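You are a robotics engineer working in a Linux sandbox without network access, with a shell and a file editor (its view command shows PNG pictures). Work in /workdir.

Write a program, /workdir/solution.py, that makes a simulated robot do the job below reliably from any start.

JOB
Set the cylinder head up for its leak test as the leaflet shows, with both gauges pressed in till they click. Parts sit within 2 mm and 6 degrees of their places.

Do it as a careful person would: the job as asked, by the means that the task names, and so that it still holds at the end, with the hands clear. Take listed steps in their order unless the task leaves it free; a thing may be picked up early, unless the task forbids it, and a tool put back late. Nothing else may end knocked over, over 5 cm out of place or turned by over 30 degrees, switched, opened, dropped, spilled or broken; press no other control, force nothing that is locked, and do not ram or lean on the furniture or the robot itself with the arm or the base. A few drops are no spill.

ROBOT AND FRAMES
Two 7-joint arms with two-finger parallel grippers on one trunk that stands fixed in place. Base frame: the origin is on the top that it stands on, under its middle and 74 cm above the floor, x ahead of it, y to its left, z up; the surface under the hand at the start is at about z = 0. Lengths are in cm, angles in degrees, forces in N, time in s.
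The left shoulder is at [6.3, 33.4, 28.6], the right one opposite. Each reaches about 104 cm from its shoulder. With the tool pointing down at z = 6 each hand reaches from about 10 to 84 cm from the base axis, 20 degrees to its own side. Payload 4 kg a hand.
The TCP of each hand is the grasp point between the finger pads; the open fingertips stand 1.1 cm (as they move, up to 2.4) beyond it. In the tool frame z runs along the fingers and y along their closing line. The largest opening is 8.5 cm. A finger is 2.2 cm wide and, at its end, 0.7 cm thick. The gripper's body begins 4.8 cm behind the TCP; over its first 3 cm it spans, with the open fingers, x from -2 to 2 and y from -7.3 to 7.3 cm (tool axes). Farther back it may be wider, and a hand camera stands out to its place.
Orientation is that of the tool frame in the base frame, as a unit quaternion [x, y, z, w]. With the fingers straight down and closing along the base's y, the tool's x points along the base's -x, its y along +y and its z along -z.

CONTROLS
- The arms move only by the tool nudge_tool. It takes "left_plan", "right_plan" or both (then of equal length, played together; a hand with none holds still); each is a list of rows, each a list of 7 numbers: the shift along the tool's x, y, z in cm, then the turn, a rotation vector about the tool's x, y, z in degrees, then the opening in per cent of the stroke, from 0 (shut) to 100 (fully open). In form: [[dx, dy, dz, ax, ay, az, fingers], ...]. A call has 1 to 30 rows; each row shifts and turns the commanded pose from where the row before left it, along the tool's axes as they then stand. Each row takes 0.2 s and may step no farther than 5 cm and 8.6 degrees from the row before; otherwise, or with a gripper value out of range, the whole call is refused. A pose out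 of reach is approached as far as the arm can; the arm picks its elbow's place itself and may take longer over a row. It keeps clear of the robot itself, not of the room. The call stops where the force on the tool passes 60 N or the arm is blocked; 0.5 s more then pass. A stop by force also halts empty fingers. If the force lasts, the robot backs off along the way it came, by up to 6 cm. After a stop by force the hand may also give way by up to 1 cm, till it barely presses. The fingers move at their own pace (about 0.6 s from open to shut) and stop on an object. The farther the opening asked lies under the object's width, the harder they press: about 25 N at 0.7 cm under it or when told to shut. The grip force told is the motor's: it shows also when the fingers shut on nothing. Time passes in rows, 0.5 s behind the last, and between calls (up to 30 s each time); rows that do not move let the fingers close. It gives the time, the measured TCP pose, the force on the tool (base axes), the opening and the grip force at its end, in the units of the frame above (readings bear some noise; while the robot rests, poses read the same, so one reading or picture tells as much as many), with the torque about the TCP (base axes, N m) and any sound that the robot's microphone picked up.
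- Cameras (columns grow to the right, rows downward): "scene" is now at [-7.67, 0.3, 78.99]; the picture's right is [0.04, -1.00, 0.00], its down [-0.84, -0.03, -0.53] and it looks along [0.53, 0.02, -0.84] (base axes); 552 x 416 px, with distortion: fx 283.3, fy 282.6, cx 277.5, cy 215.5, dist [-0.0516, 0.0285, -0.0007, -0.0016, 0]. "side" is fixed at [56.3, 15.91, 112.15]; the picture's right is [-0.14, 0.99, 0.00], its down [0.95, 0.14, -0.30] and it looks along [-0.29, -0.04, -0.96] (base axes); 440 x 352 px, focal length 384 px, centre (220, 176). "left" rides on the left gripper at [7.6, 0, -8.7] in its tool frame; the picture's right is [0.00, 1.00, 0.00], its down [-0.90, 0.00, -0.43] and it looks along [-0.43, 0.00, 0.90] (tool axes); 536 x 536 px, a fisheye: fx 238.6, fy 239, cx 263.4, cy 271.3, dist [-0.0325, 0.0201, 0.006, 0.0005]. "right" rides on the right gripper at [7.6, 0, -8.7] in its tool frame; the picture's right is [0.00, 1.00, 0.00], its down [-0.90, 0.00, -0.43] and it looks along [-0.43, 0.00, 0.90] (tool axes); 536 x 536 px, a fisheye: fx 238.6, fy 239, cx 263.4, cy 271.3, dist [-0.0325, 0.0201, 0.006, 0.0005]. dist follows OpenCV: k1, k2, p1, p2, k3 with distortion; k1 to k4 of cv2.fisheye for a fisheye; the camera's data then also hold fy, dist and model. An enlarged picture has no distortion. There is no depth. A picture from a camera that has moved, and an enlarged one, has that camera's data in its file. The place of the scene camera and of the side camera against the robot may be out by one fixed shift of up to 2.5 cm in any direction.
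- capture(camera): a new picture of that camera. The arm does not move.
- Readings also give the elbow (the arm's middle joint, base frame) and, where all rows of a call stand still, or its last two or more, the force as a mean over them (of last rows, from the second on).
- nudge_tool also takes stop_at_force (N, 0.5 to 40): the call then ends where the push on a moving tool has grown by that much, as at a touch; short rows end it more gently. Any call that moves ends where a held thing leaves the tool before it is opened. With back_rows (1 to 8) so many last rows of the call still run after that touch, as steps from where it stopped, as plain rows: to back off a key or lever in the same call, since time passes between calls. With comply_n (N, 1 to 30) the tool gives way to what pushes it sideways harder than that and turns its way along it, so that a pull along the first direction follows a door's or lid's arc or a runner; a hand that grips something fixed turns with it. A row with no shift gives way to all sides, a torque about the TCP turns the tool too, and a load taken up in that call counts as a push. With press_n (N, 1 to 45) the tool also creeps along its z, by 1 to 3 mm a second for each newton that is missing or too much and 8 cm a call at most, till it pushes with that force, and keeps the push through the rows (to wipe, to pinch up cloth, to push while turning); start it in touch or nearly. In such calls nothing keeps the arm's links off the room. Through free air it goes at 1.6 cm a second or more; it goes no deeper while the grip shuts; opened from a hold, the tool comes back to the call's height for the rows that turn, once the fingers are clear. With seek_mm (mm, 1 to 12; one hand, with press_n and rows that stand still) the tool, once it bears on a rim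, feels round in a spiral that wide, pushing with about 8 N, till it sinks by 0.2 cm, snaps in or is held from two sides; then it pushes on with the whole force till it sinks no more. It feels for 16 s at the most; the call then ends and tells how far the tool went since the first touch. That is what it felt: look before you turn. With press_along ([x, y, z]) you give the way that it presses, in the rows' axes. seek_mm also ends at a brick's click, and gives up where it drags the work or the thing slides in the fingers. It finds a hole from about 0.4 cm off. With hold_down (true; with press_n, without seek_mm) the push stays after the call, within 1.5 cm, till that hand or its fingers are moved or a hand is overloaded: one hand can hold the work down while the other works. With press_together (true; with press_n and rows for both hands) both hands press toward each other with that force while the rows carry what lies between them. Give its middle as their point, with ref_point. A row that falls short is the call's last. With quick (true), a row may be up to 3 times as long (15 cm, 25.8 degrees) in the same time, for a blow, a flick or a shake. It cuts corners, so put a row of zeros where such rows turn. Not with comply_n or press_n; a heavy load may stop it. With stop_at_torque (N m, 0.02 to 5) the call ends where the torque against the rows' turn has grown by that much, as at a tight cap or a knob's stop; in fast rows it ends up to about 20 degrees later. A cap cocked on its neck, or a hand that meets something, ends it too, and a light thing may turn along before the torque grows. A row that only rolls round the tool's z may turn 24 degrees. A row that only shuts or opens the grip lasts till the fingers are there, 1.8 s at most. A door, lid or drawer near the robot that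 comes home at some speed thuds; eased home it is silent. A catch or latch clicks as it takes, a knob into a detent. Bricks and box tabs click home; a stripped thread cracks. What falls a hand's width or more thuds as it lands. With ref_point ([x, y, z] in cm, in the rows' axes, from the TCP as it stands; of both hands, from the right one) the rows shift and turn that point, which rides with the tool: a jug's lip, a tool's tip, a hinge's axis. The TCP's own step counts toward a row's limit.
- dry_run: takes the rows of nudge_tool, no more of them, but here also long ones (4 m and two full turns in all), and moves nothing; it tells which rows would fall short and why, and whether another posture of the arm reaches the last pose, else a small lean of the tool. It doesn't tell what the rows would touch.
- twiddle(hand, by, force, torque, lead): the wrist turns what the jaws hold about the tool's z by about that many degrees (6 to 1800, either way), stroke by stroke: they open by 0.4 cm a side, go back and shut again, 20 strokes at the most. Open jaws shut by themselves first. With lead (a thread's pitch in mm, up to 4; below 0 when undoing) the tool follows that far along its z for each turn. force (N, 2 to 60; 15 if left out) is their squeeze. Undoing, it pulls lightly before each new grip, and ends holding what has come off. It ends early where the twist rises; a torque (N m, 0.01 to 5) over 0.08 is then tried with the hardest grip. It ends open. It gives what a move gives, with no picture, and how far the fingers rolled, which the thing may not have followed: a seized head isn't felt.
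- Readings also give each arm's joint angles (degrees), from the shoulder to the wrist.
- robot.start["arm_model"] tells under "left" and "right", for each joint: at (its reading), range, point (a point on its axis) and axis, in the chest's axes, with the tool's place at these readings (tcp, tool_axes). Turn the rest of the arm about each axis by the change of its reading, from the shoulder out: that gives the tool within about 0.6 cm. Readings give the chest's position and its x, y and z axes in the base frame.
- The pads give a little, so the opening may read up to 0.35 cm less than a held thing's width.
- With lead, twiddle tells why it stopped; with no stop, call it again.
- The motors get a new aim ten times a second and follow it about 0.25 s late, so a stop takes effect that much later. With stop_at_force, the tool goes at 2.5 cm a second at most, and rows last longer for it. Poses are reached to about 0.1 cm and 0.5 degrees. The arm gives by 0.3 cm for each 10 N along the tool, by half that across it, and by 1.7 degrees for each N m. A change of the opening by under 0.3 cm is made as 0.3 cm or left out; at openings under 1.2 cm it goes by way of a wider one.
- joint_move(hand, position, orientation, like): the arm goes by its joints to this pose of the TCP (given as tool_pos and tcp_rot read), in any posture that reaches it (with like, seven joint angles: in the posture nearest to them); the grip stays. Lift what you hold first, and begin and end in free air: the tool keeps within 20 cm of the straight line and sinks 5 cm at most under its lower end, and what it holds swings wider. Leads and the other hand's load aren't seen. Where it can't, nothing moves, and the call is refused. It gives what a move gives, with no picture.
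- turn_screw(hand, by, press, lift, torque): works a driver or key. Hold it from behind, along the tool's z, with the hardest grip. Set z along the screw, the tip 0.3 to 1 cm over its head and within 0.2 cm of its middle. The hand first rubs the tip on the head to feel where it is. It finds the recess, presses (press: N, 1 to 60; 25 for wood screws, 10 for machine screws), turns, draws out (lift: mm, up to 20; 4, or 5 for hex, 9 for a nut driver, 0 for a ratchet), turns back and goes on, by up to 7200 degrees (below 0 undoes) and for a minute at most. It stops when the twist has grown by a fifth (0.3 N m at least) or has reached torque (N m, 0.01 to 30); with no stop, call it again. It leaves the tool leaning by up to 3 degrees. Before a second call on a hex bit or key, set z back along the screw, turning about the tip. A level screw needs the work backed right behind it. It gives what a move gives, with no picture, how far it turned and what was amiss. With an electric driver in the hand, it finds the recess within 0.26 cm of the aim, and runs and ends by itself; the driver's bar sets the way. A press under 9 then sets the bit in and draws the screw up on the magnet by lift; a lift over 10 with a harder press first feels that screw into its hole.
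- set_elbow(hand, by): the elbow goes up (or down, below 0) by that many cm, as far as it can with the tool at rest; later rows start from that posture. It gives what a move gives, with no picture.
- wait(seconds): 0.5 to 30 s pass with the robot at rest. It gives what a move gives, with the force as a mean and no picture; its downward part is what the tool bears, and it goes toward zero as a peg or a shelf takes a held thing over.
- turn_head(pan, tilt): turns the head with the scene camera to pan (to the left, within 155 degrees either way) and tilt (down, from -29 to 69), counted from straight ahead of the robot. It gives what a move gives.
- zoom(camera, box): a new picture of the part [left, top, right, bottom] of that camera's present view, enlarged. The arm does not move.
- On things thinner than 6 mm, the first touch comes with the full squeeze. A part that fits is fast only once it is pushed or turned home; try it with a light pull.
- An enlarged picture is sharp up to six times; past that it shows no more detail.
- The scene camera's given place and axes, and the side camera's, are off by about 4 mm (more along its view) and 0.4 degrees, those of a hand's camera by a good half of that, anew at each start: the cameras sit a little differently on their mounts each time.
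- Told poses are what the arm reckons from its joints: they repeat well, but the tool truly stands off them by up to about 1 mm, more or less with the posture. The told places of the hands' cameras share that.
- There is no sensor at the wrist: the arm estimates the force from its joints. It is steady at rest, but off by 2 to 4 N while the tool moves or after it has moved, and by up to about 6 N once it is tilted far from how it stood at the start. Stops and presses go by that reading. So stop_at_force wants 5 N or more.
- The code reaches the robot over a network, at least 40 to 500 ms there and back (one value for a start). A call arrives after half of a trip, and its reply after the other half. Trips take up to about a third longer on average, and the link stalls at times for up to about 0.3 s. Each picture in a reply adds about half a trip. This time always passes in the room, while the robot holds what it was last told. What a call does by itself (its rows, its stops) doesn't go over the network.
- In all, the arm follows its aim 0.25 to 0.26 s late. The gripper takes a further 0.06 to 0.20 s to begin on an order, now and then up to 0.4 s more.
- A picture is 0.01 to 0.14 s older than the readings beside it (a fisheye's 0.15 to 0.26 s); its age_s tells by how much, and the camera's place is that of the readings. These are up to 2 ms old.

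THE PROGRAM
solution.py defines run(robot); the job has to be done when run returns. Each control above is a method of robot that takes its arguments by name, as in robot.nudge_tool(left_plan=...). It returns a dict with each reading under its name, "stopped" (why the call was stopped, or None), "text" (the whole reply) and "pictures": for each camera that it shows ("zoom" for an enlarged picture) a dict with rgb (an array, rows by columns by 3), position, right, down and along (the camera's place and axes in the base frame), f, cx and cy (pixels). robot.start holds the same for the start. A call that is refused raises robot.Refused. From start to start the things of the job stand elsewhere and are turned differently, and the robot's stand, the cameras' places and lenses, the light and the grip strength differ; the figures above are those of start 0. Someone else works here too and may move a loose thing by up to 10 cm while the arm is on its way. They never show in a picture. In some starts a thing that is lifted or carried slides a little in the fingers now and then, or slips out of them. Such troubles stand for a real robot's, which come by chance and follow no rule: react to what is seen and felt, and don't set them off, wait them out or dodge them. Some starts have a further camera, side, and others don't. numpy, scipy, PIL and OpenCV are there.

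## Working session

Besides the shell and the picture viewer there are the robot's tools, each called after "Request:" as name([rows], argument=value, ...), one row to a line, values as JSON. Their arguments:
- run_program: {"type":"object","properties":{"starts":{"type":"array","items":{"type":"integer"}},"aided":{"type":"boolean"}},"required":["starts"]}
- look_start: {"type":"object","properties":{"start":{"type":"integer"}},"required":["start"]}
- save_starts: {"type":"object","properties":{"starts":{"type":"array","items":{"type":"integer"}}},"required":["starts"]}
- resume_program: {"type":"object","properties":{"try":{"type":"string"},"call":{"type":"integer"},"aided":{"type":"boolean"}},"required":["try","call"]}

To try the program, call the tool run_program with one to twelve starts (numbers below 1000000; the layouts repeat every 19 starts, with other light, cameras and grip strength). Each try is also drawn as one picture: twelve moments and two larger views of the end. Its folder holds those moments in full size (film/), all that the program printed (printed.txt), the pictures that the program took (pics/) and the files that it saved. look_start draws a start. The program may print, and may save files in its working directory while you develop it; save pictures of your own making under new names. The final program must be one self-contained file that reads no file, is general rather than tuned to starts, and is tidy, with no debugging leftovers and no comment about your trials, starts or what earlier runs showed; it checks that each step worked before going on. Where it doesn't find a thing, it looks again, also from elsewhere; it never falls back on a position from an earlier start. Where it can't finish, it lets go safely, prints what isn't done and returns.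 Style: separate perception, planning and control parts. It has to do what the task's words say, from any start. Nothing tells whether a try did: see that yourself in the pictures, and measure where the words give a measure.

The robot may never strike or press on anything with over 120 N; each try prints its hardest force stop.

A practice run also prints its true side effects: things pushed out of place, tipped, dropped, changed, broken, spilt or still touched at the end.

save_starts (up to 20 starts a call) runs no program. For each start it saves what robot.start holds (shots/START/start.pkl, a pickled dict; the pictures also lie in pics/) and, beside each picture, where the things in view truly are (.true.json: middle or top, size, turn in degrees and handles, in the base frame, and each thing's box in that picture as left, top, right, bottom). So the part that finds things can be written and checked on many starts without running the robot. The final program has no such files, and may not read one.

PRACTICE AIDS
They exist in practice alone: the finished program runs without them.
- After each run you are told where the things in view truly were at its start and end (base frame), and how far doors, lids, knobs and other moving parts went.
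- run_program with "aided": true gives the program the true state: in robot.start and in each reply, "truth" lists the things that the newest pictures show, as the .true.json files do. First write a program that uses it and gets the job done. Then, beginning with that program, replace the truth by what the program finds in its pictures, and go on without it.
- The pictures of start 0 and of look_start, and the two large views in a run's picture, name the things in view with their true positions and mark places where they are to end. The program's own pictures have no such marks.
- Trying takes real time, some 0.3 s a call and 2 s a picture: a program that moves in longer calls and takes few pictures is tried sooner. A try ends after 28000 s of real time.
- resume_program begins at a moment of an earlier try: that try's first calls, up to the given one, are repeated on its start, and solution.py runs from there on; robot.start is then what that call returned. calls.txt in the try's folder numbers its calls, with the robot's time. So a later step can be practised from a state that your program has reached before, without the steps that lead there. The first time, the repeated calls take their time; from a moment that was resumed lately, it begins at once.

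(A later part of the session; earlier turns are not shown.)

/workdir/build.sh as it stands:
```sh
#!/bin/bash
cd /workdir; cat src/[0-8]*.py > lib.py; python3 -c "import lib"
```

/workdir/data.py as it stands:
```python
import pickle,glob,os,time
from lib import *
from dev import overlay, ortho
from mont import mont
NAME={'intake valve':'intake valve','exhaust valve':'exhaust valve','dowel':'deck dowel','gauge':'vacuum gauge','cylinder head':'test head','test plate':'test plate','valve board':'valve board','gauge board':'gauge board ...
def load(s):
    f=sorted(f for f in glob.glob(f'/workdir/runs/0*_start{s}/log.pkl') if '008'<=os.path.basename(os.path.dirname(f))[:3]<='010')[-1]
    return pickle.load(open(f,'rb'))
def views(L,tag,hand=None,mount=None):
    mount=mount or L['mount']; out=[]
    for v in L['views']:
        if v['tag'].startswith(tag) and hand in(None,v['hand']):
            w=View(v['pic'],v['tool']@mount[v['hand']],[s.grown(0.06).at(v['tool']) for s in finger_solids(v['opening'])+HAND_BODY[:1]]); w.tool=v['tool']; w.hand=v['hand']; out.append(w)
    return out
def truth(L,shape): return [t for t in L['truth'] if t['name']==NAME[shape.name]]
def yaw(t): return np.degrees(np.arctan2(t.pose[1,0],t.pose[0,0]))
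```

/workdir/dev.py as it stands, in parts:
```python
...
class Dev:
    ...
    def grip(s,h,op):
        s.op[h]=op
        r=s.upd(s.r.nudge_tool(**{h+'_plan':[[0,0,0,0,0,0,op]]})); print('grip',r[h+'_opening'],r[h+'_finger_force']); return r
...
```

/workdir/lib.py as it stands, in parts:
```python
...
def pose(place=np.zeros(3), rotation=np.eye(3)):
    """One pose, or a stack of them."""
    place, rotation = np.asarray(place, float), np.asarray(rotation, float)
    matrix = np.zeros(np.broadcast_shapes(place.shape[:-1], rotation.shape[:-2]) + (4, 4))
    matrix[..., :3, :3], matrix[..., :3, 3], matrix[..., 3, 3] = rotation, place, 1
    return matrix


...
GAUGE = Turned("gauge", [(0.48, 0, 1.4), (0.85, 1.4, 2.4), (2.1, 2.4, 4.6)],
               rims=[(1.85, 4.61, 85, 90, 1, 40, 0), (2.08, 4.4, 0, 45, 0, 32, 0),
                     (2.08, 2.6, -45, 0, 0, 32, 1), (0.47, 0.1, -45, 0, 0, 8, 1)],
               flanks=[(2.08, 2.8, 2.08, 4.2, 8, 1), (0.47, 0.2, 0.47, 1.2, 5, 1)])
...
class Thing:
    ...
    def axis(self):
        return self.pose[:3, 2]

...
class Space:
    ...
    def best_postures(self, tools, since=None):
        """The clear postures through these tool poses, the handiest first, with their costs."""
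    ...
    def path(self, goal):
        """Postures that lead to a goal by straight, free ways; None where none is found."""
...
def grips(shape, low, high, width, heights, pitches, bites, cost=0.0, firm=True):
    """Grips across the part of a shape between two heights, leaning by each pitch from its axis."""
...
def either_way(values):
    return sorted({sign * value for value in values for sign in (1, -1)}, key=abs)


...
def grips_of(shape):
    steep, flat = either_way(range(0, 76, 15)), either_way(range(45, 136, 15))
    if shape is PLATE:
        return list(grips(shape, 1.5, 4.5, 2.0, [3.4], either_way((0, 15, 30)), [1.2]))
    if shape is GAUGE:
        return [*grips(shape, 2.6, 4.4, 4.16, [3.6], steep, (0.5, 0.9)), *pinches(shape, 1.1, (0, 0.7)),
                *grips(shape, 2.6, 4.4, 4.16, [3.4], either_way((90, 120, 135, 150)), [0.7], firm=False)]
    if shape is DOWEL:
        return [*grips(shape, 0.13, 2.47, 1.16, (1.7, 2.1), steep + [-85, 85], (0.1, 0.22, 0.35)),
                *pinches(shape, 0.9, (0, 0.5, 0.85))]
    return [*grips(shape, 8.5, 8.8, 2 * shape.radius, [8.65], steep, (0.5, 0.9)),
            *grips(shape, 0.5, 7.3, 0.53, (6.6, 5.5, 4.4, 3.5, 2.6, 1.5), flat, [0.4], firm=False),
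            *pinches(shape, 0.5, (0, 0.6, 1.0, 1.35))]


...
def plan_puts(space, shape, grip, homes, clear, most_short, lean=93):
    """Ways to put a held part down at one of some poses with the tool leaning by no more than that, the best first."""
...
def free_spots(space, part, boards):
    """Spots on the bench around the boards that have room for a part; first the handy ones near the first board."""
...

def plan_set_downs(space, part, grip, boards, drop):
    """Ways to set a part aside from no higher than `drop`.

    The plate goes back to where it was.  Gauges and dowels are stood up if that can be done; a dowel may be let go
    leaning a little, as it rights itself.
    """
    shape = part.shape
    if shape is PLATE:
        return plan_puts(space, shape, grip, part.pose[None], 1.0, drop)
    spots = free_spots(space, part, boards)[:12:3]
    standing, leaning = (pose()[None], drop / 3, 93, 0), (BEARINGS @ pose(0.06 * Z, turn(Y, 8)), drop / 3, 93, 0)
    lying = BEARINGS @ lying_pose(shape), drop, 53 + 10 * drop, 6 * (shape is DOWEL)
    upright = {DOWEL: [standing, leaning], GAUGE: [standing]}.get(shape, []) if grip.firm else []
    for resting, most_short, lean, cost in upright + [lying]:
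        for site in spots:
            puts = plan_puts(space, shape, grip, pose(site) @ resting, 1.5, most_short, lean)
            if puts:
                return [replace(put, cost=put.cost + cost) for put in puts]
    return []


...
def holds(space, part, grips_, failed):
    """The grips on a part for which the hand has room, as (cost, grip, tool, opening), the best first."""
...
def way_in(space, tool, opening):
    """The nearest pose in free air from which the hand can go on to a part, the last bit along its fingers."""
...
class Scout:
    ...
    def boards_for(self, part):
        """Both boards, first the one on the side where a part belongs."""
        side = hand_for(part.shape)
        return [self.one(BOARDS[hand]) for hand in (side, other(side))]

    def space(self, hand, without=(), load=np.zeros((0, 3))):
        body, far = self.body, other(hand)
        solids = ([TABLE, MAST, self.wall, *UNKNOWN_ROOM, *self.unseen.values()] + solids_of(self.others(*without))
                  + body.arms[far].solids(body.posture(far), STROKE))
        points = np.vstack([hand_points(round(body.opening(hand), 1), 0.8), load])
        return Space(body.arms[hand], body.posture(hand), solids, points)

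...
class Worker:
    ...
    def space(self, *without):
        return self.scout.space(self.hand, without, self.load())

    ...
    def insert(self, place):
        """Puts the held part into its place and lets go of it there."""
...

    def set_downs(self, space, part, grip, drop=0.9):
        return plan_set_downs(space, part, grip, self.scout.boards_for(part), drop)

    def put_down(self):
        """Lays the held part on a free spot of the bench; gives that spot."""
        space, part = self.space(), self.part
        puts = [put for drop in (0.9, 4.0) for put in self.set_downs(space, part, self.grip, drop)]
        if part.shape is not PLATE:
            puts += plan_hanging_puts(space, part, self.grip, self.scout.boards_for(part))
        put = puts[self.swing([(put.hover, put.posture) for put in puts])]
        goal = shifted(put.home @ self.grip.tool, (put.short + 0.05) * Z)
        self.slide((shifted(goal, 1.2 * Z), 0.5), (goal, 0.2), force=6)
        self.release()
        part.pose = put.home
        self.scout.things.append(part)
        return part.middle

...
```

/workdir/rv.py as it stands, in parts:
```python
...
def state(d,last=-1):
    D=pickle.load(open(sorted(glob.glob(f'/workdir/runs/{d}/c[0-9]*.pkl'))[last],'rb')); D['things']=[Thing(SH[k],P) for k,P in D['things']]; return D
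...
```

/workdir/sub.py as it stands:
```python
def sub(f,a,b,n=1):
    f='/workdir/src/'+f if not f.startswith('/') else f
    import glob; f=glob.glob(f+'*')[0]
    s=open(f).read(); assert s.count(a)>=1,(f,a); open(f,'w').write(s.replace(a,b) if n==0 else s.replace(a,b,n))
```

Request:
run_program(starts=[19000,19003,19007,19010,19014,19016], aided=true)

```text
start 19000: the program ran to its end; ended at 2146 s after 1211 calls; force stops 0; side effects: none; picture: runs/026_start19000/film.png
truly, at the start (base frame, cm): intake valve middle [26.7, 40.7, 0.9], turned -180.0 degrees; intake valve middle [37.0, 36.6, 4.8], turned -90.0 degrees; intake valve middle [25.3, 32.0, 0.9], turned -135.0 degrees; intake valve middle [35.4, 21.7, 2.5], turned -110.0 degrees; exhaust valve middle [37.0, 41.8, 4.8], turned -90.0 degrees; exhaust valve middle [31.0, 36.6, 4.8], turned -90.0 degrees; exhaust valve middle [42.5, 33.4, 0.8], turned 175.0 degrees; exhaust valve middle [31.0, 26.2, 4.8], turned -90.0 degrees; deck dowel middle [29.1, -22.8, 1.7], turned -45.0 degrees; deck dowel middle [35.1, -11.7, 1.3], turned 124.0 degrees; test plate middle [47.0, -23.4, 3.6], turned -168.0 degrees; vacuum gauge middle [29.4, -29.4, 2.7], turned -87.0 degrees; vacuum gauge middle [25.2, -41.3, 2.3], turned -4.0 degrees; valve board middle [34.0, 34.0, 1.7], turned -90.0 degrees; test head middle [32.5, 5.0, 5.3], turned -90.0 degrees; leak test leaflet middle [60.3, 10.2, 13.3], turned -92.0 degrees
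truly, at the end (base frame, cm): intake valve middle [26.7, 40.7, 0.9], turned -180.0 degrees; intake valve middle [37.0, 36.6, 4.8], turned -90.0 degrees; intake valve middle [25.3, 32.0, 0.9], turned -135.0 degrees; intake valve middle [35.4, 21.7, 2.5], turned -110.0 degrees; exhaust valve middle [37.0, 41.8, 4.8], turned -90.0 degrees; exhaust valve middle [31.0, 36.6, 4.8], turned -90.0 degrees; exhaust valve middle [42.5, 33.4, 0.8], turned 175.0 degrees; exhaust valve middle [31.0, 26.2, 4.8], turned -90.0 degrees; deck dowel middle [36.5, -6.4, 10.9], turned 101.0 degrees; deck dowel middle [28.5, 16.4, 10.9], turned -34.0 degrees; test plate middle [32.4, 5.0, 12.9], turned -90.0 degrees; vacuum gauge middle [56.9, -27.0, 2.1], turned 90.0 degrees; vacuum gauge middle [32.4, -1.2, 14.1], turned 122.0 degrees
Setback: the dowel slipped out
Setback: the dowel slipped out
Setback: the test plate slipped out
Setback: the test plate slipped out
Setback: the gauge slipped out
Setback: the gauge slipped out
Not done: gauge

start 19003: the program ran to its end; ended at 1327 s after 784 calls; force stops 0; side effects: none; picture: runs/026_start19003/film.png
truly, at the start (base frame, cm): intake valve middle [21.6, 44.7, 4.4], turned 168.0 degrees; intake valve middle [16.8, 25.9, 0.9], turned -4.0 degrees; intake valve middle [21.0, 31.4, 4.8], turned -90.0 degrees; intake valve middle [27.0, 26.2, 4.8], turned -90.0 degrees; exhaust valve middle [27.0, 41.8, 4.8], turned -90.0 degrees; exhaust valve middle [21.0, 36.6, 4.8], turned -90.0 degrees; exhaust valve middle [27.0, 31.4, 4.8], turned -90.0 degrees; exhaust valve middle [21.0, 26.2, 4.8], turned -90.0 degrees; deck dowel middle [19.7, -18.6, 1.7], turned -97.0 degrees; deck dowel middle [19.1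, -23.1, 1.7], turned -97.0 degrees; test plate middle [29.8, -37.2, 3.7], turned 71.0 degrees; vacuum gauge middle [18.3, -29.5, 2.7], turned -97.0 degrees; vacuum gauge middle [17.4, -37.0, 2.7], turned -97.0 degrees; leak test leaflet middle [50.6, 9.6, 13.3], turned -85.0 degrees; test head middle [22.5, 5.0, 5.3], turned -90.0 degrees; valve board middle [24.0, 34.0, 1.7], turned -90.0 degrees
truly, at the end (base frame, cm): intake valve middle [21.6, 44.7, 4.4], turned 168.0 degrees; intake valve middle [16.8, 25.9, 0.9], turned -4.0 degrees; intake valve middle [21.0, 31.4, 4.8], turned -90.0 degrees; intake valve middle [27.0, 26.2, 4.8], turned -90.0 degrees; exhaust valve middle [27.0, 41.8, 4.8], turned -90.0 degrees; exhaust valve middle [21.0, 36.6, 4.8], turned -90.0 degrees; exhaust valve middle [27.0, 31.4, 4.8], turned -90.0 degrees; exhaust valve middle [21.0, 26.2, 4.8], turned -90.0 degrees; deck dowel middle [26.5, -6.4, 10.9], turned -97.0 degrees; deck dowel middle [18.5, 16.4, 10.9], turned 124.0 degrees; test plate middle [22.5, 5.0, 12.9], turned 90.0 degrees; vacuum gauge middle [22.5, -1.2, 14.1], turned -133.0 degrees; vacuum gauge middle [22.5, 11.2, 14.1], turned -31.0 degrees
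Setback: the dowel slipped out
Setback: the test plate slipped out
Setback: the gauge slipped out
Setback: the gauge slipped out
Setback: the gauge slipped out
Setback: the gauge slipped out
The head is set up for its leak test.

start 19007: the program ran to its end; ended at 1711 s after 1070 calls; force stops 0; side effects: none; picture: runs/026_start19007/film.png
truly, at the start (base frame, cm): intake valve middle [30.0, 38.3, 3.4], turned -123.0 degrees; intake valve middle [34.5, 29.2, 4.8], turned -96.0 degrees; intake valve middle [28.1, 24.6, 4.8], turned -96.0 degrees; intake valve middle [33.5, 18.8, 4.8], turned -96.0 degrees; exhaust valve middle [34.3, 40.6, 0.8], turned 37.0 degrees; exhaust valve middle [28.6, 29.8, 4.8], turned -96.0 degrees; exhaust valve middle [34.0, 24.0, 4.8], turned -96.0 degrees; exhaust valve middle [27.6, 19.4, 4.8], turned -96.0 degrees; deck dowel middle [23.0, -19.7, 1.7], turned -90.0 degrees; deck dowel middle [22.9, -24.2, 1.7], turned -90.0 degrees; test plate middle [42.2, -32.9, 3.4], turned 85.0 degrees; vacuum gauge middle [22.9, -30.7, 2.7], turned -90.0 degrees; vacuum gauge middle [23.3, -44.6, 2.3], turned -14.0 degrees; test head middle [27.5, 0.0, 5.3], turned -90.0 degrees; valve board middle [31.3, 26.9, 1.7], turned -96.0 degrees; leak test leaflet middle [55.6, 5.5, 13.3], turned -88.0 degrees
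truly, at the end (base frame, cm): intake valve middle [30.0, 38.3, 3.4], turned -123.0 degrees; intake valve middle [34.5, 29.2, 4.8], turned -96.0 degrees; intake valve middle [28.1, 24.6, 4.8], turned -96.0 degrees; intake valve middle [33.5, 18.8, 4.8], turned -96.0 degrees; exhaust valve middle [34.3, 40.6, 0.8], turned 37.0 degrees; exhaust valve middle [28.6, 29.8, 4.8], turned -96.0 degrees; exhaust valve middle [34.0, 24.0, 4.8], turned -96.0 degrees; exhaust valve middle [27.6, 19.4, 4.8], turned -96.0 degrees; deck dowel middle [31.5, -11.4, 10.9], turned 45.0 degrees; deck dowel middle [23.5, 11.4, 10.9], turned 25.0 degrees; test plate middle [27.5, 0.0, 12.9], turned 90.0 degrees; vacuum gauge middle [11.7, -31.6, 2.3], turned -113.0 degrees; vacuum gauge middle [27.5, -6.2, 14.1], turned 14.0 degrees; valve board middle [31.3, 26.9, 1.7], turned -96.0 degrees; test head middle [27.5, 0.0, 5.3], turned -90.0 degrees; leak test leaflet middle [55.6, 5.5, 13.3], turned -88.0 degrees
Setback: the dowel slipped out
Setback: the dowel slipped out
Setback: the right arm did not arrive: stopped (right hand): the held thing left the tool; the commanded pose is now the measured one
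Setback: the dowel slipped out
Setback: the gauge slipped out
Setback: the gauge slipped out
Setback: the gauge slipped out
Setback: the gauge slipped out
Setback: no gauge can be gripped
Setback: no gauge can be gripped
Setback: no gauge can be gripped
Setback: no gauge can be gripped
Setback: no gauge can be gripped
Setback: no gauge can be gripped
Setback: no gauge can be gripped
Setback: no gauge can be gripped
Setback: no gauge can be gripped
DEV STOP

start 19010: the program ran to its end; ended at 1735 s after 848 calls; force stops 0; side effects: none; picture: runs/026_start19010/film.png
truly, at the start (base frame, cm): intake valve middle [30.5, 39.7, 4.4], turned 44.0 degrees; intake valve middle [32.0, 31.6, 4.8], turned -90.0 degrees; intake valve middle [26.0, 26.4, 4.8], turned -90.0 degrees; intake valve middle [32.0, 21.2, 4.8], turned -90.0 degrees; exhaust valve middle [21.9, 35.5, 0.8], turned -172.0 degrees; exhaust valve middle [26.0, 31.6, 4.8], turned -90.0 degrees; exhaust valve middle [36.7, 28.7, 2.5], turned -135.0 degrees; exhaust valve middle [27.2, 17.7, 3.4], turned -19.0 degrees; deck dowel middle [25.2, -46.0, 1.3], turned -84.0 degrees; deck dowel middle [24.0, -16.8, 1.3], turned -147.0 degrees; test plate middle [35.5, -31.5, 3.7], turned -90.0 degrees; vacuum gauge middle [24.5, -32.5, 2.7], turned -90.0 degrees; vacuum gauge middle [24.5, -40.0, 2.7], turned -90.0 degrees; test head middle [27.5, 0.0, 5.3], turned -90.0 degrees; leak test leaflet middle [55.2, 5.9, 13.3], turned -89.0 degrees; valve board middle [29.0, 29.0, 1.7], turned -90.0 degrees
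truly, at the end (base frame, cm): intake valve middle [30.5, 39.7, 4.4], turned 44.0 degrees; intake valve middle [32.0, 31.6, 4.8], turned -90.0 degrees; intake valve middle [26.0, 26.4, 4.8], turned -90.0 degrees; intake valve middle [32.0, 21.2, 4.8], turned -90.0 degrees; exhaust valve middle [21.9, 35.5, 0.8], turned -172.0 degrees; exhaust valve middle [26.0, 31.6, 4.8], turned -90.0 degrees; exhaust valve middle [36.7, 28.7, 2.5], turned -135.0 degrees; exhaust valve middle [27.2, 17.7, 3.4], turned -19.0 degrees; deck dowel middle [23.5, 11.4, 10.9], turned -150.0 degrees; deck dowel middle [31.5, -11.4, 10.9], turned -145.0 degrees; test plate middle [27.5, 0.1, 12.9], turned -90.0 degrees; vacuum gauge middle [27.5, -6.1, 14.1], turned -84.0 degrees; vacuum gauge middle [27.5, 6.3, 14.1], turned -52.0 degrees
Setback: the dowel slipped out
Setback: the dowel slipped out
Setback: the test plate slipped out
Setback: the gauge slipped out
Setback: the gauge slipped out
Setback: the gauge slipped out
The head is set up for its leak test.

start 19014: the program ran to its end; ended at 4034 s after 2404 calls; force stops 0; side effects: none; picture: runs/026_start19014/film.png
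truly, at the start (base frame, cm): intake valve middle [33.4, 41.2, 4.8], turned -96.0 degrees; intake valve middle [38.8, 35.4, 4.8], turned -96.0 degrees; intake valve middle [32.3, 30.8, 4.8], turned -96.0 degrees; intake valve middle [42.5, 24.8, 2.6], turned -20.0 degrees; exhaust valve middle [39.4, 40.5, 4.8], turned -96.0 degrees; exhaust valve middle [32.9, 36.0, 4.8], turned -96.0 degrees; exhaust valve middle [38.3, 30.2, 4.8], turned -96.0 degrees; exhaust valve middle [31.8, 25.6, 4.8], turned -96.0 degrees; deck dowel middle [47.8, -11.8, 1.3], turned 24.0 degrees; deck dowel middle [29.6, -22.8, 1.7], turned -109.0 degrees; test plate middle [44.7, -35.0, 3.6], turned -153.0 degrees; vacuum gauge middle [27.5, -29.0, 2.7], turned -109.0 degrees; vacuum gauge middle [25.1, -36.1, 2.7], turned -109.0 degrees; leak test leaflet middle [61.2, 3.7, 13.3], turned -92.0 degrees; test head middle [32.5, 5.0, 5.3], turned -90.0 degrees; valve board middle [35.6, 33.1, 1.7], turned -96.0 degrees
truly, at the end (base frame, cm): intake valve middle [33.4, 41.2, 4.8], turned -96.0 degrees; intake valve middle [38.8, 35.4, 4.8], turned -96.0 degrees; intake valve middle [32.3, 30.8, 4.8], turned -96.0 degrees; intake valve middle [42.5, 24.8, 2.6], turned -20.0 degrees; exhaust valve middle [39.4, 40.5, 4.8], turned -96.0 degrees; exhaust valve middle [32.9, 36.0, 4.8], turned -96.0 degrees; exhaust valve middle [38.3, 30.2, 4.8], turned -96.0 degrees; exhaust valve middle [31.8, 25.6, 4.8], turned -96.0 degrees; deck dowel middle [36.5, -6.4, 10.9], turned 39.0 degrees; deck dowel middle [30.3, -2.7, 9.2], turned -60.0 degrees; test plate middle [44.6, -35.0, 3.6], turned -153.0 degrees; vacuum gauge middle [27.5, -29.0, 2.7], turned -109.0 degrees; vacuum gauge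 middle [25.1, -36.1, 2.7], turned -109.0 degrees; gauge board middle [34.5, -30.3, 0.7], turned -109.0 degrees; valve board middle [35.6, 33.1, 1.7], turned -96.0 degrees; test head middle [32.5, 5.0, 5.3], turned -90.0 degrees
Setback: the dowel slipped out
Setback: the dowel slipped out just over its place
DEV STOP

start 19016: the program ran to its end; ended at 990 s after 513 calls; force stops 0; side effects: none; picture: runs/026_start19016/film.png
truly, at the start (base frame, cm): intake valve middle [31.2, 41.3, 4.8], turned -85.0 degrees; intake valve middle [41.2, 37.9, 3.4], turned 57.0 degrees; intake valve middle [32.1, 30.9, 4.8], turned -85.0 degrees; intake valve middle [42.2, 26.0, 0.9], turned 5.0 degrees; exhaust valve middle [37.2, 41.8, 4.8], turned -85.0 degrees; exhaust valve middle [31.6, 36.1, 4.8], turned -85.0 degrees; exhaust valve middle [38.1, 31.4, 4.8], turned -85.0 degrees; exhaust valve middle [32.5, 25.8, 4.8], turned -85.0 degrees; deck dowel middle [48.5, -13.2, 1.3], turned 102.0 degrees; deck dowel middle [35.0, -41.4, 1.3], turned -107.0 degrees; test plate middle [48.1, -28.7, 3.6], turned 11.0 degrees; vacuum gauge middle [29.5, -27.5, 2.7], turned -90.0 degrees; vacuum gauge middle [24.7, -35.5, 2.3], turned -156.0 degrees; test head middle [32.5, 5.0, 5.3], turned -90.0 degrees; valve board middle [34.9, 33.8, 1.7], turned -85.0 degrees; leak test leaflet middle [60.4, 10.8, 13.3], turned -88.0 degrees
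truly, at the end (base frame, cm): intake valve middle [31.2, 41.3, 4.8], turned -85.0 degrees; intake valve middle [41.2, 37.9, 3.4], turned 57.0 degrees; intake valve middle [32.1, 30.9, 4.8], turned -85.0 degrees; intake valve middle [42.2, 26.0, 0.9], turned 5.0 degrees; exhaust valve middle [37.2, 41.8, 4.8], turned -85.0 degrees; exhaust valve middle [31.6, 36.1, 4.8], turned -85.0 degrees; exhaust valve middle [38.1, 31.4, 4.8], turned -85.0 degrees; exhaust valve middle [32.5, 25.8, 4.8], turned -85.0 degrees; deck dowel middle [28.5, 16.4, 10.9], turned 101.0 degrees; deck dowel middle [36.5, -6.4, 10.9], turned -32.0 degrees; test plate middle [32.5, 4.9, 12.9], turned 90.0 degrees; vacuum gauge middle [32.5, -1.3, 14.1], turned -127.0 degrees; vacuum gauge middle [32.5, 11.1, 14.1], turned 142.0 degrees
Setback: the dowel slipped out
Setback: the test plate slipped out
Setback: the gauge slipped out
Setback: the gauge slipped out
Setback: the gauge slipped out
The head is set up for its leak test.
```

```bash
cd /workdir; grep -n "TROUBLE\|SURVEY\|found\|Traceback\|picks\|PUT_DOWN\|INJECT\|CONFIRM" runs/026_start19000/trace.txt | cut -c1-170 | tail -62
```

```text
346:1199.3 SURVEY right [ 57. -27.   0.] 13 | call 666 real 862
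353:1232.9   picks gauge [ 57.27 -26.96   2.1 ] 90 0  t1.0
354:1232.9   picks gauge [ 57.27 -26.96   2.1 ] 90 6 w4.2 pitch 90 op 5.8 cost 1.7 z[-0.  0. -1.] lift [0. 0. 4.] t4.6
365:1255.2 PUT_DOWN | call 698 real 887
370:1265.4 SURVEY right [ 57. -27.   0.] 13 | call 702 real 892
376:1291.5   picks gauge [ 56.89 -27.11   2.1 ] 90 0  t2.4
377:1291.5   picks gauge [ 56.89 -27.11   2.1 ] 90 6 w4.2 pitch 90 op 5.8 cost 1.7 z[-0.  0. -1.] lift [0. 0. 4.] t6.8
388:1314.1 PUT_DOWN | call 732 real 920
393:1324.0 SURVEY right [ 57. -27.   0.] 13 | call 736 real 925
399:1348.8   picks gauge [ 57.   -27.03   2.1 ] 90 0  t1.5
400:1348.8   picks gauge [ 57.   -27.03   2.1 ] 90 6 w4.2 pitch 90 op 5.8 cost 1.7 z[-0. -0. -1.] lift [0. 0. 4.] t7.6
411:1372.4 PUT_DOWN | call 766 real 951
416:1382.5 SURVEY right [ 57. -27.   0.] 13 | call 770 real 956
422:1409.9   picks gauge [ 57.03 -27.06   2.1 ] 90 0  t1.7
423:1409.9   picks gauge [ 57.03 -27.06   2.1 ] 90 6 w4.2 pitch 90 op 5.8 cost 1.7 z[-0.  0. -1.] lift [0. 0. 4.] t4.7
434:1430.7 PUT_DOWN | call 800 real 980
439:1440.6 SURVEY right [ 57. -27.   0.] 13 | call 804 real 984
445:1469.2   picks gauge [ 57.11 -27.14   2.1 ] 90 0  t1.3
446:1469.2   picks gauge [ 57.11 -27.14   2.1 ] 90 6 w4.2 pitch 90 op 5.8 cost 1.7 z[-0.  0. -1.] lift [0. 0. 4.] t3.9
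457:1492.7 PUT_DOWN | call 837 real 1008
462:1502.8 SURVEY right [ 57. -27.   0.] 13 | call 841 real 1013
468:1527.8   picks gauge [ 56.93 -27.02   2.1 ] 90 0  t1.5
469:1527.8   picks gauge [ 56.93 -27.02   2.1 ] 90 6 w4.2 pitch 90 op 5.8 cost 1.7 z[-0. -0. -1.] lift [0. 0. 4.] t4.9
480:1550.6 PUT_DOWN | call 871 real 1037
485:1560.6 SURVEY right [ 57. -27.   0.] 13 | call 875 real 1041
491:1590.2   picks gauge [ 56.97 -26.98   2.1 ] 90 0  t1.0
492:1590.2   picks gauge [ 56.97 -26.98   2.1 ] 90 6 w4.2 pitch 90 op 5.8 cost 1.7 z[-0. -0. -1.] lift [0. 0. 4.] t3.6
503:1612.5 PUT_DOWN | call 908 real 1064
508:1622.7 SURVEY right [ 57. -27.   0.] 13 | call 912 real 1068
514:1650.0   picks gauge [ 56.97 -27.05   2.1 ] 90 0  t0.9
515:1650.0   picks gauge [ 56.97 -27.05   2.1 ] 90 6 w4.2 pitch 90 op 5.8 cost 1.7 z[-0. -0. -1.] lift [0. 0. 4.] t3.2
526:1670.3 PUT_DOWN | call 942 real 1089
531:1679.5 SURVEY right [ 57. -27.   0.] 13 | call 946 real 1092
537:1706.8   found v 168r 169r 170r 171r 172r [1] ['g 0.68/1.00 [ 57.2 -28.2   2.1] 90'] t9
538:1706.8   picks gauge [ 57.15 -28.19   2.1 ] 90 0  t1.6
539:1706.8   picks gauge [ 57.15 -28.19   2.1 ] 90 6 w4.2 pitch 90 op 5.8 cost 1.7 z[-0.  0. -1.] lift [0. 0. 4.] t3.9
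550:1736.6 PUT_DOWN | call 977 real 1123
555:1746.4 SURVEY right [ 57. -27.   0.] 13 | call 981 real 1127
561:1775.0   picks gauge [ 56.96 -27.06   2.1 ] 90 0  t1.0
562:1775.0   picks gauge [ 56.96 -27.06   2.1 ] 90 6 w4.2 pitch 90 op 5.8 cost 1.7 z[-0.  0. -1.] lift [0. 0. 4.] t4.5
573:1795.9 PUT_DOWN | call 1012 real 1151
578:1805.8 SURVEY right [ 57. -27.   0.] 13 | call 1016 real 1155
584:1831.8   picks gauge [ 56.95 -27.05   2.1 ] 90 0  t0.8
585:1831.8   picks gauge [ 56.95 -27.05   2.1 ] 90 6 w4.2 pitch 90 op 5.8 cost 1.7 z[-0. -0. -1.] lift [0. 0. 4.] t2.8
596:1853.6 PUT_DOWN | call 1046 real 1177
601:1863.5 SURVEY right [ 57. -27.   0.] 13 | call 1050 real 1182
607:1889.6   picks gauge [ 57.08 -27.09   2.1 ] 90 0  t0.8
608:1889.6   picks gauge [ 57.08 -27.09   2.1 ] 90 6 w4.2 pitch 90 op 5.8 cost 1.7 z[-0. -0. -1.] lift [0. 0. 4.] t3.1
619:1910.2 PUT_DOWN | call 1079 real 1203
624:1919.9 SURVEY right [ 57. -27.   0.] 13 | call 1083 real 1207
630:1948.5   picks gauge [ 57.1  -27.03   2.1 ] 90 0  t1.4
631:1948.5   picks gauge [ 57.1  -27.03   2.1 ] 90 6 w4.2 pitch 90 op 5.8 cost 1.7 z[-0.  0. -1.] lift [0. 0. 4.] t3.2
642:1970.3 PUT_DOWN | call 1115 real 1231
647:1980.0 SURVEY right [ 57. -27.   0.] 13 | call 1119 real 1235
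653:2007.3   picks gauge [ 57.04 -27.08   2.1 ] 90 0  t0.9
654:2007.3   picks gauge [ 57.04 -27.08   2.1 ] 90 6 w4.2 pitch 90 op 5.8 cost 1.7 z[-0.  0. -1.] lift [0. 0. 4.] t2.8
665:2027.9 PUT_DOWN | call 1149 real 1257
670:2038.0 SURVEY right [ 57. -27.   0.] 13 | call 1153 real 1261
676:2065.3   picks gauge [ 56.9  -27.07   2.1 ] 90 0  t0.9
677:2065.3   picks gauge [ 56.9  -27.07   2.1 ] 90 6 w4.2 pitch 90 op 5.8 cost 1.7 z[-0.  0. -1.] lift [0. 0. 4.] t2.7
688:2087.1 PUT_DOWN | call 1184 real 1282
693:2096.8 SURVEY right [ 57. -27.   0.] 13 | call 1188 real 1286
```

```bash
cd /workdir && export OMP_NUM_THREADS=1; grep -n "TROUBLE\|SURVEY\|found\|Traceback\|picks\|PUT_DOWN\|INJECT\|CONFIRM" runs/026_start19000/trace.txt | cut -c1-170 | sed -n '28,52p'; python3 tmp/why.py 026_start19000 gauge -3; cat tmp/t10.py; cat tmp/mc.py
```

```text
198: 736.9 SURVEY right [ 36.34 -28.1    0.  ] 24 | call 391 real 511
205: 768.1   found v 67r 68r 69r 70r 71r [1] ['t 0.89/1.00 [ 45.2 -25.6   2.4] 0'] t10
206: 768.1   picks test plate [ 45.18 -25.62   2.44] 0 6 w2.0 pitch -0 op 3.6 cost 1.1 z[ 0. -0. -1.] lift [0. 0. 6.] t0.8
215: 794.5 !! TROUBLE the test plate slipped out
217: 794.5 SURVEY right [ 36.3  -28.08   0.  ] 24 | call 434 real 550
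224: 832.0   found v 73r 74r 75r 76r 77r [1] ['t 0.90/1.00 [ 45.1 -25.6   2.4] 0'] t8
225: 832.0   picks test plate [ 45.14 -25.61   2.45] 0 15 w2.0 pitch -0 op 3.6 cost 1.7 z[ 0. -0. -1.] lift [0. 0. 6.] t1.1
246: 927.4 CONFIRM test plate | call 504 real 689
250: 933.3   picks gauge [ 29.37 -29.46   2.71] 1 6 w4.2 pitch -15 op 5.8 cost 1.3 z[-0.2   0.15 -0.97] lift [0. 0. 4.] t4.1
261: 957.4 INJECT DROP gauge [ 30.17 -29.3   11.59]
264: 961.8 !! TROUBLE the gauge slipped out
266: 961.8 SURVEY right [ 36.31 -28.07   0.  ] 24 | call 524 real 708
273: 999.4   found v 89r 90r 91r 92r 93r [1] ['g 0.92/1.00 [ 21.4 -29.6   2.3] 180'] t15
274: 999.4   picks gauge [ 25.15 -41.34   2.3 ] 0 18 w4.2 pitch -15 op 5.8 cost 1.5 z[-0.13  0.22 -0.97] lift [0. 0. 4.] t2.9
285:1040.3 INJECT DROP gauge [ 23.91 -40.94  11.1 ]
288:1044.7 !! TROUBLE the gauge slipped out
290:1044.7 SURVEY right [ 23.92 -40.93   0.  ] 16 | call 576 real 758
296:1078.5   found v 96r 97r 98r 99r 100r [1] ['g 0.96/1.00 [ 23.6 -40.3   2.3] 0'] t19
297:1078.5   picks gauge [ 21.37 -29.58   2.3 ] 180 0  t1.3
298:1078.5   picks gauge [ 23.56 -40.26   2.3 ] 0 18 w4.2 pitch 15 op 5.8 cost 1.4 z[-0.25 -0.07 -0.97] lift [0. 0. 4.] t2.7
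320:1142.5 CONFIRM gauge | call 641 real 831
324:1146.9   picks gauge [ 21.37 -29.58   2.3 ] 180 0  t1.4
325:1146.9   picks gauge [ 21.37 -29.58   2.3 ] 180 18 w4.2 pitch 135 op 5.8 cost 4.5 z[ 0.   -0.71 -0.71] lift [0. 0. 4.] t4.9
339:1178.7 PUT_DOWN | call 660 real 853
346:1199.3 SURVEY right [ 57. -27.   0.] 13 | call 666 real 862
[('g', [25.1, -41.4, 2.3], 0)]
right [ 25.14 -41.38   2.3 ] [0. 0. 1.] burdens []
594
0.39 w 4.16 pitch 15 [ 0.    0.26 -0.97] 5.76 post 30 in True out [0. 0. 4.] puts 5 5
0.39 w 4.16 pitch 15 [ 0.    0.26 -0.97] 5.76 post 30 in True out [0. 0. 4.] puts 5 5
0.39 w 4.16 pitch -15 [ 0.    0.26 -0.97] 5.76 post 30 in True out [0. 0. 4.] puts 5 5
0.39 w 4.16 pitch -15 [ 0.    0.26 -0.97] 5.76 post 30 in True out [0. 0. 4.] puts 5 5
left [ 25.14 -41.38   2.3 ] [0. 0. 1.] burdens []
312
0.39 w 4.16 pitch 15 [-0.07 -0.25 -0.97] 5.76 post 19 in True out [0. 0. 4.] puts 5 5
0.39 w 4.16 pitch 15 [-0.07 -0.25 -0.97] 5.76 post 19 in True out [0. 0. 4.] puts 5 5
0.39 w 4.16 pitch -15 [-0.07 -0.25 -0.97] 5.76 post 19 in True out [0. 0. 4.] puts 5 5
0.39 w 4.16 pitch -15 [-0.07 -0.25 -0.97] 5.76 post 19 in True out [0. 0. 4.] puts 5 5
import sys; sys.path.insert(0,'/workdir')
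from data import *
SH={s.name:s for s in(HEAD,LEAFLET,VALVE_BOARD,GAUGE_BOARD,INTAKE,EXHAUST,DOWEL,GAUGE,PLATE)}
def desc(p):
    z=p.grip.tool[:3,2]; pitch=np.degrees(np.arctan2(-z[0],-z[2]))
    return '%s%.0f:%s%.0f/%.1f'%(p.part.shape.name[0],angle(p.part.axis,Z),'p' if p.grip.width<.5 else 's' if p.grip.width<.6 else '',pitch,p.cost)
class Fake:
    Refused=KeyError
    def __init__(s,start): s.start=start
def world(s):
    W=pickle.load(open(f'tmp/world{s}.pkl','rb')); st=pickle.load(open(f'shots/{s}/start.pkl','rb')) if os.path.exists(f'shots/{s}/start.pkl') else W['start']
    job=Job(Fake(st)); sc=job.scout; sc.things=[Thing(SH[n],P) for n,P in W['things']]; sc.unseen={}
    for t in sc.loose(): t.pose=settled(t,sc.things)
    sc.wall=Box((sc.things[0].pose[0,3]+39,-200,-50),(150,200,200))
    def swing(hand,space,tool,posture):
        if space.path(job.body.arms[hand].exact(posture,tool)) is None: return False
        R=job.body.readings; R[hand+'_joint angles']=posture; R[hand+'_tool_pos']=tool[:3,3]; R[hand+'_tcp_rot']=Rotation.from_matrix(tool[:3,:3]).as_quat(); return True
    job.body.swing=swing; job.body.rest=lambda h:0; job.body.set_opening=lambda h,w:job.body.readings.update({h+'_opening':w})
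    return job
if __name__=='__main__':
  for s in map(int,sys.argv[1:]):
    job=world(s); sc=job.scout; out=[]; t0=time.time()
    for h in HANDS: sc.park(h)
    for place in PLACES:
        for k in range(5):
            if not sc.loose(place.shape): out.append('MISSING'); break
            try: hand,picks,direct=job.choose(place)
            except Trouble: out.append('FAIL%s'%sc.loose(place.shape)[0].middle.round(1)); break
            p=picks[0]; out.append(('' if hand==hand_for(place.shape) else 'OTHER')+('' if direct else 'aside ')+desc(p)+('' if sc.parked.get(other(hand)) else '(blind)'))
            if direct: p.part.pose=sc.home(place); sc.placed[place]=p.part; sc.park(hand); break
            p.part.pose=job.worker.set_downs(sc.space(hand,[p.part]),p.part,p.grip)[0].home
    print(s,*out,'t%.0f'%(time.time()-t0),flush=True)
# Monte Carlo: can a dropped part be taken?
import sys; sys.path.insert(0,'/workdir'); sys.path.insert(0,'/workdir/tmp')
from t10 import *
np.set_printoptions(precision=1,suppress=True)
def case(kind,seed):
    rnd=np.random.default_rng(seed); s=int(rnd.integers(19))
    job=world(s); sc=job.scout; head=sc.things[0]
    shape={'d':DOWEL,'g':GAUGE,'G':GAUGE,'v':[INTAKE,EXHAUST][seed%2]}[kind]
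    places=[p for p in PLACES if p.shape is shape]; place=places[-1]
    for p in PLACES[:PLACES.index(place)+1]:
        L=sc.loose(p.shape); part=L[rnd.integers(len(L))] if L else Thing(p.shape,shifted(head.pose,[0,20,0]))
        if not L: sc.things.append(part)
        if p is not place: part.pose=sc.home(p); sc.placed[p]=part
    a,b=part.middle.copy(),sc.home(place)[:3,3]; S=solids_of(sc.others(part))+[x.column for x in job.body.arms.values()]+[MAST]
    while 1:
        c=(a+rnd.random()*(b-a)+rnd.normal(size=3)*5)*(1,1,0)
        base=pose(4.6*Z,turn(X,180)) if kind=='G' else lying_pose(shape)
        z=0
        for t in sc.things[:3]:
            if t.shape is not LEAFLET and t.solids()[0].distance(c+.5*Z)<-.3: z=t.shape.middle[2]
        if z>5 and shape is GAUGE: z+=1
        P=pose(c+z*Z,turn(Z,rnd.uniform(0,360)))@base
        if clearance(carry(P,skin_of(shape,.3))+.03*Z,S).min()>-.01: break
    part.pose=P
    return job,place,part,s
if __name__=='__main__':
  for seed in range(int(sys.argv[2]),int(sys.argv[3])):
    job,place,part,s=case(sys.argv[1],seed); sc=job.scout; out=[]; t0=time.time(); m=part.middle-sc.things[0].pose[:3,3]
    for h in HANDS: sc.park(h)
    for k in range(4):
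        try: hand,picks,direct=job.choose(place)
        except Trouble: out.append('FAIL%s'%part.middle); break
        p=picks[0]; out.append(('' if hand==hand_for(place.shape) else 'OTHER')+('' if direct else 'aside ')+desc(p))
        if direct: break
        p.part.pose=job.worker.set_downs(sc.space(hand,[p.part]),p.part,p.grip)[0].home; p.part.pose=settled(p.part,sc.things) if abs(p.part.axis[2])<.9 else pose(p.part.middle*(1,1,0))
    print(seed,'L%d'%s,m,*out,'t%.0f'%(time.time()-t0),flush=True)
```

```bash
cd /workdir && export OMP_NUM_THREADS=1; (timeout 500 python3 tmp/mc.py G 0 14 > tmp/mcG.txt 2>&1 &) ; timeout 500 python3 tmp/mc.py g 0 20 > tmp/mcg.txt 2>&1; sleep 20; cat tmp/mcG.txt tmp/mcg.txt
```

```text
0 L16 [ 5.8  6.9 13.9] aside g180:135/4.4 g90:75/4.7 t9
1 L8 [  1.1 -10.4  13.9] aside g180:120/4.3 g90:60/5.2 t11
2 L15 [-3.7 -5.  13.9] aside g180:120/5.9 g90:45/2.5 t11
3 L15 [-14.4 -26.4   2.3] aside g180:-135/5.0 g90:-45/2.2 t9
4 L13 [-11.5 -17.4   2.3] aside g180:-135/5.5 aside g90:-90/2.1 aside g90:-90/2.1 aside g90:-90/2.1 t16
5 L12 [  3.2 -17.5   2.3] aside g180:150/6.3 aside g90:-90/2.0 aside g90:-90/2.3 aside g90:-90/2.3 t19
6 L8 [-11.  -26.6   2.3] aside g180:-135/5.0 g90:-60/3.8 t5
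7 L17 [-0.3  6.4 13.9] aside g180:135/5.7 aside g90:-90/2.2 aside g90:-90/2.2 aside g90:-90/2.2 t13
8 L13 [-1.9 -8.9 13.9] FAIL[25.6 -9.  13.9] t8
9 L8 [-4.2  4.7 13.9] aside g180:150/5.6 aside g90:-90/2.0 aside g90:-90/2.0 aside g90:-90/2.0 t16
10 L14 [-5.4 -3.8 13.9] aside g180:120/5.5 g90:45/2.6 t6
11 L2 [ 3.4 -4.2 13.9] FAIL[31.   5.7 13.9] t6
12 L11 [-3.2 -9.3 13.9] aside g180:150/6.2 g90:-60/2.5 t5
0 L16 [ 5.8  6.9 13.7] g90:60/3.0 t5
1 L8 [ -2.7 -10.4  13.7] aside g90:90/3.7 g90:60/5.2 t13
2 L15 [-3.7 -5.  13.7] g90:60/5.1 t2
3 L15 [-14.4 -26.4   2.1] g90:-60/4.8 t3
4 L13 [-11.5 -17.4   2.1] aside g90:90/4.3 g90:60/5.2 t12
5 L12 [ -9.3 -41.2   2.1] aside g90:135/3.3 g90:-60/7.6 t6
6 L8 [-11.  -26.6   2.1] aside g90:135/3.6 g90:60/5.2 t8
7 L17 [ -9.  -19.2   2.1] g90:-45/4.1 t3
8 L13 [-12.4  -9.4   2.1] aside g90:90/3.7 g90:-45/2.9 t8
9 L8 [-4.2  4.7 13.7] g90:60/4.6 t2
10 L14 [-5.4 -3.8 13.7] g90:75/5.8 t1
11 L2 [ 4.8  0.6 13.7] aside g90:90/3.8 g90:75/4.7 t6
12 L11 [ -5.6 -11.9  13.7] g90:30/2.7 t5
13 L17 [-10.6   0.9   2.1] aside g90:90/4.7 g90:-60/4.1 t11
14 L2 [ -1.4 -11.3  13.7] g90:-60/3.4 t3
15 L17 [ 9.4 -1.5  2.1] g90:-60/4.5 t4
16 L10 [ -0.2 -11.3  13.7] g90:30/2.7 t6
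17 L14 [-15.1 -19.1   2.1] g90:-30/3.1 t4
18 L16 [-10.9 -12.5   2.1] aside g90:90/3.6 g90:-45/2.8 t9
19 L11 [ 2.2  4.1 13.7] g90:-60/4.5 t4
```

```bash
cd /workdir && export OMP_NUM_THREADS=1; python3 - <<'E'
from sub import sub
sub('60','''def plan_set_downs(space, part, grip, boards, drop):
    """Ways to set a part aside from no higher than `drop`.
''','''def is_handy(space, part):
    """Whether the hand could take a part as it lies, with a firm grip that does not lean far from its axis."""
    steep = [grip for grip in grips_of(part.shape) if grip.firm and grip.tool[2, 2] < -0.45]
    return any(len(space.best_postures([tool])[1]) and way_in(space, tool, opening) is not None
               for _, _, tool, opening in holds(space, part, steep, [])[:40])


def plan_set_downs(space, part, grip, boards, drop, choosy=False):
    """Ways to set a part aside from no higher than `drop`; if choosy, only such that it is handy afterwards.
''')
sub('60','''    spots = free_spots(space, part, boards)[:12:3]
''','''    spots = free_spots(space, part, boards)[:30 if choosy else 12:3]
''')
sub('60','''            puts = plan_puts(space, shape, grip, pose(site) @ resting, 1.5, most_short, lean)
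''','''            homes = [home for home in pose(site) @ resting if not choosy or is_handy(space, Thing(shape, home))]
            puts = plan_puts(space, shape, grip, np.reshape(homes, (-1, 4, 4)), 1.5, most_short, lean)
''')
sub('60','''either_way((90, 120, 135, 150)), [0.7], firm=False)]
''','''either_way((90, 120, 135, 150)), [0.7], firm=False),
                *grips(shape, 0.1, 1.3, 0.95, [0.7], either_way((105, 120, 135, 150)), [0.4], 1.5, firm=False)]
''')
sub('85','''    def set_downs(self, space, part, grip, drop=0.9):
        return plan_set_downs(space, part, grip, self.scout.boards_for(part), drop)
''','''    def set_downs(self, space, part, grip, drop=0.9, choosy=False):
        return plan_set_downs(space, part, grip, self.scout.boards_for(part), drop, choosy)
''')
sub('85','''        puts = [put for drop in (0.9, 4.0) for put in self.set_downs(space, part, self.grip, drop)]
''','''        puts = [put for drop, choosy in ((0.9, True), (0.9, False), (4.0, False))
                for put in self.set_downs(space, part, self.grip, drop, choosy)]
''')
E
./build.sh; python3 - <<'E'
s=open('tmp/mc.py').read()
s=s.replace("p.part.pose=job.worker.set_downs(sc.space(hand,[p.part]),p.part,p.grip)[0].home;","t1=time.time(); P=job.worker.set_downs(sc.space(hand,[p.part]),p.part,p.grip,0.9,True); out.append('(%s %.0fs)'%('handy' if P else 'NOT',time.time()-t1)); p.part.pose=(P or job.worker.set_downs(sc.space(hand,[p.part]),p.part,p.grip))[0].home;")
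open('tmp/mc.py','w').write(s)
E
(timeout 400 python3 tmp/mc.py G 0 16 > tmp/mcG.txt 2>&1 &) ; python3 tmp/why.py 026_start19007 gauge -1; python3 - <<'E'
import sys; sys.path.insert(0,'/workdir')
from rv import *
D=state('026_start19007'); print(np.array(D['arm_model']['right']['point'])[:2])
print(len([g for g in grips_of(GAUGE) if g.width<1]))
E
grep -n "found\|spot" runs/026_start19007/trace.txt | tail -4 | cut -c1-150; sleep 200; cat tmp/mcG.txt
```

```text
[('g', [11.8, -31.6, 2.3], 180), ('e', [28.6, 29.7, 4.8], 1), ('e', [34.0, 23.9, 4.8], 0), ('e', [34.2, 40.4, 0.8], 83), ('e', [27.5, 19.4, 4.8], 0), ('i', [28.1, 24.5, 4.8], 0), ('i', [34.5, 29.1, 4.8], 1), ('i', [29.9, 38.1, 3.5], 69), ('i', [33.5, 18.8, 4.8], 0)]
right [ 11.76 -31.59   2.3 ] [ 0. -0. -1.] burdens []
0
left [ 11.76 -31.59   2.3 ] [ 0. -0. -1.] burdens []
0
[[  6.   -33.   -12.83]
 [  6.17 -33.51   0.  ]]
0
330:1106.5   found v 105r 106r 107r 108r 109r [1] ['g 0.72/1.00 [ 24.7 -31.2   2.9] 58'] t20
336:1132.8   spot v 110r gauge 0.77 [ 24.59 -31.23   2.86] d [-0.1  0.   0. ] 0.3
354:1184.1   found v 112r 113r 114r 115r 116r [1] ['g 0.69/1.00 [ 11.7 -31.5   2.3] 180'] t19
366:1241.0   found v 117l 118l 119l 120l 121l [4, 4] ['e 0.85/0.58 [28.6 29.7  4.8] 1', 'e 0.83/0.57 [34.  23.9  4.8] 0', 'e 0.82/0.31 [34.2 40.4  0.8
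0 L16 [ 5.8  6.9 13.9] aside g180:135/4.4 (handy 6s) g90:75/4.7 t14
1 L8 [  1.1 -10.4  13.9] aside g180:120/4.3 (handy 5s) g90:60/5.2 t13
2 L15 [-3.7 -5.  13.9] aside g180:120/5.9 (handy 5s) g90:45/2.5 t14
3 L15 [-14.4 -26.4   2.3] aside g180:-135/5.0 (handy 7s) g90:-45/2.2 t16
4 L13 [-11.5 -17.4   2.3] aside g180:-135/5.5 (handy 5s) g90:60/5.2 t12
5 L12 [  3.2 -17.5   2.3] aside g180:150/6.3 (handy 6s) g90:-60/3.1 t12
6 L8 [-11.  -26.6   2.3] aside g180:-135/5.0 (handy 6s) g90:-60/3.8 t12
7 L17 [-0.3  6.4 13.9] aside g180:135/5.7 (handy 4s) g90:-60/5.3 t10
8 L13 [-1.9 -8.9 13.9] FAIL[25.6 -9.  13.9] t11
9 L8 [-4.2  4.7 13.9] aside g180:150/5.6 (handy 6s) g90:-60/3.8 t13
10 L14 [-5.4 -3.8 13.9] aside g180:120/5.5 (handy 5s) g90:45/2.6 t13
11 L2 [ 3.4 -4.2 13.9] FAIL[31.   5.7 13.9] t5
12 L11 [-3.2 -9.3 13.9] aside g180:150/6.2 (handy 6s) g90:-60/2.5 t12
13 L17 [ -0.3 -10.   13.9] aside g180:120/5.1 (handy 5s) g90:60/5.1 t14
14 L2 [ -1.4 -11.3  13.9] aside g180:120/4.2 (handy 7s) g90:75/4.7 t14
15 L17 [ 6.1 -8.1 13.9] aside g180:120/4.4 (handy 7s) g90:60/5.1 t17
```

```bash
cd /workdir && export OMP_NUM_THREADS=1; python3 - <<'E'
from sub import sub
sub('60','''*grips(shape, 0.1, 1.3, 0.95, [0.7], either_way((105, 120, 135, 150)), [0.4], 1.5, firm=False)]''','''*grips(shape, 1.4, 2.4, 1.6, (1.1, 1.4), either_way((120, 135, 150)), [0.4], 1.5, firm=False)]''')
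E
./build.sh;  python3 - <<'E'
import sys; sys.path.insert(0,'/workdir')
from rv import *
for g in grips_of(GAUGE):
    if g.width<2: z=g.tool[:3,2]; print(round(np.degrees(np.arctan2(-z[0],-z[2]))),g.tool[:3,3],round(g.cost,2))
E
python3 tmp/why.py 026_start19007 gauge -1; python3 tmp/mc.py G 8 9;  python3 tmp/mc.py G 11 12
```

```text
[('g', [11.8, -31.6, 2.3], 180), ('e', [28.6, 29.7, 4.8], 1), ('e', [34.0, 23.9, 4.8], 0), ('e', [34.2, 40.4, 0.8], 83), ('e', [27.5, 19.4, 4.8], 0), ('i', [28.1, 24.5, 4.8], 0), ('i', [34.5, 29.1, 4.8], 1), ('i', [29.9, 38.1, 3.5], 69), ('i', [33.5, 18.8, 4.8], 0)]
right [ 11.76 -31.59   2.3 ] [ 0. -0. -1.] burdens []
0
left [ 11.76 -31.59   2.3 ] [ 0. -0. -1.] burdens []
0
8 L13 [-1.9 -8.9 13.9] FAIL[25.6 -9.  13.9] t14
11 L2 [ 3.4 -4.2 13.9] FAIL[31.   5.7 13.9] t8
```

```bash
cd /workdir && export OMP_NUM_THREADS=1; python3 - <<'E'
from sub import sub
sub('60','''*grips(shape, 1.4, 2.4, 1.6, (1.1, 1.4), either_way((120, 135, 150)), [0.4], 1.5, firm=False)]''','''*grips(shape, 0.0, 0.7, 0.95, (0.0, 0.3), either_way((115, 135, 150)), [0.4], 1.5, firm=False)]''')
E
./build.sh;  python3 - <<'E'
import sys; sys.path.insert(0,'/workdir')
from rv import *
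for g in grips_of(GAUGE):
    if g.width<2: z=g.tool[:3,2]; print(round(np.degrees(np.arctan2(-z[0],-z[2]))),g.tool[:3,3],round(g.cost,2))
E
python3 tmp/why.py 026_start19007 gauge -1; python3 tmp/mc.py G 8 9;  python3 tmp/mc.py G 11 12
```

```text
-115 [-1.63  0.   -1.01] 2.79
115 [ 1.63  0.   -1.01] 2.79
135 [ 1.08  0.   -1.49] 2.87
-135 [-1.08  0.   -1.49] 2.87
-150 [-0.58  0.   -1.71] 2.94
150 [ 0.58  0.   -1.71] 2.94
[('g', [11.8, -31.6, 2.3], 180), ('e', [28.6, 29.7, 4.8], 1), ('e', [34.0, 23.9, 4.8], 0), ('e', [34.2, 40.4, 0.8], 83), ('e', [27.5, 19.4, 4.8], 0), ('i', [28.1, 24.5, 4.8], 0), ('i', [34.5, 29.1, 4.8], 1), ('i', [29.9, 38.1, 3.5], 69), ('i', [33.5, 18.8, 4.8], 0)]
right [ 11.76 -31.59   2.3 ] [ 0. -0. -1.] burdens []
0
left [ 11.76 -31.59   2.3 ] [ 0. -0. -1.] burdens []
0
8 L13 [-1.9 -8.9 13.9] FAIL[25.6 -9.  13.9] t19
11 L2 [ 3.4 -4.2 13.9] aside g180:-135/6.9 (handy 7s) g90:-60/3.2 t15
```

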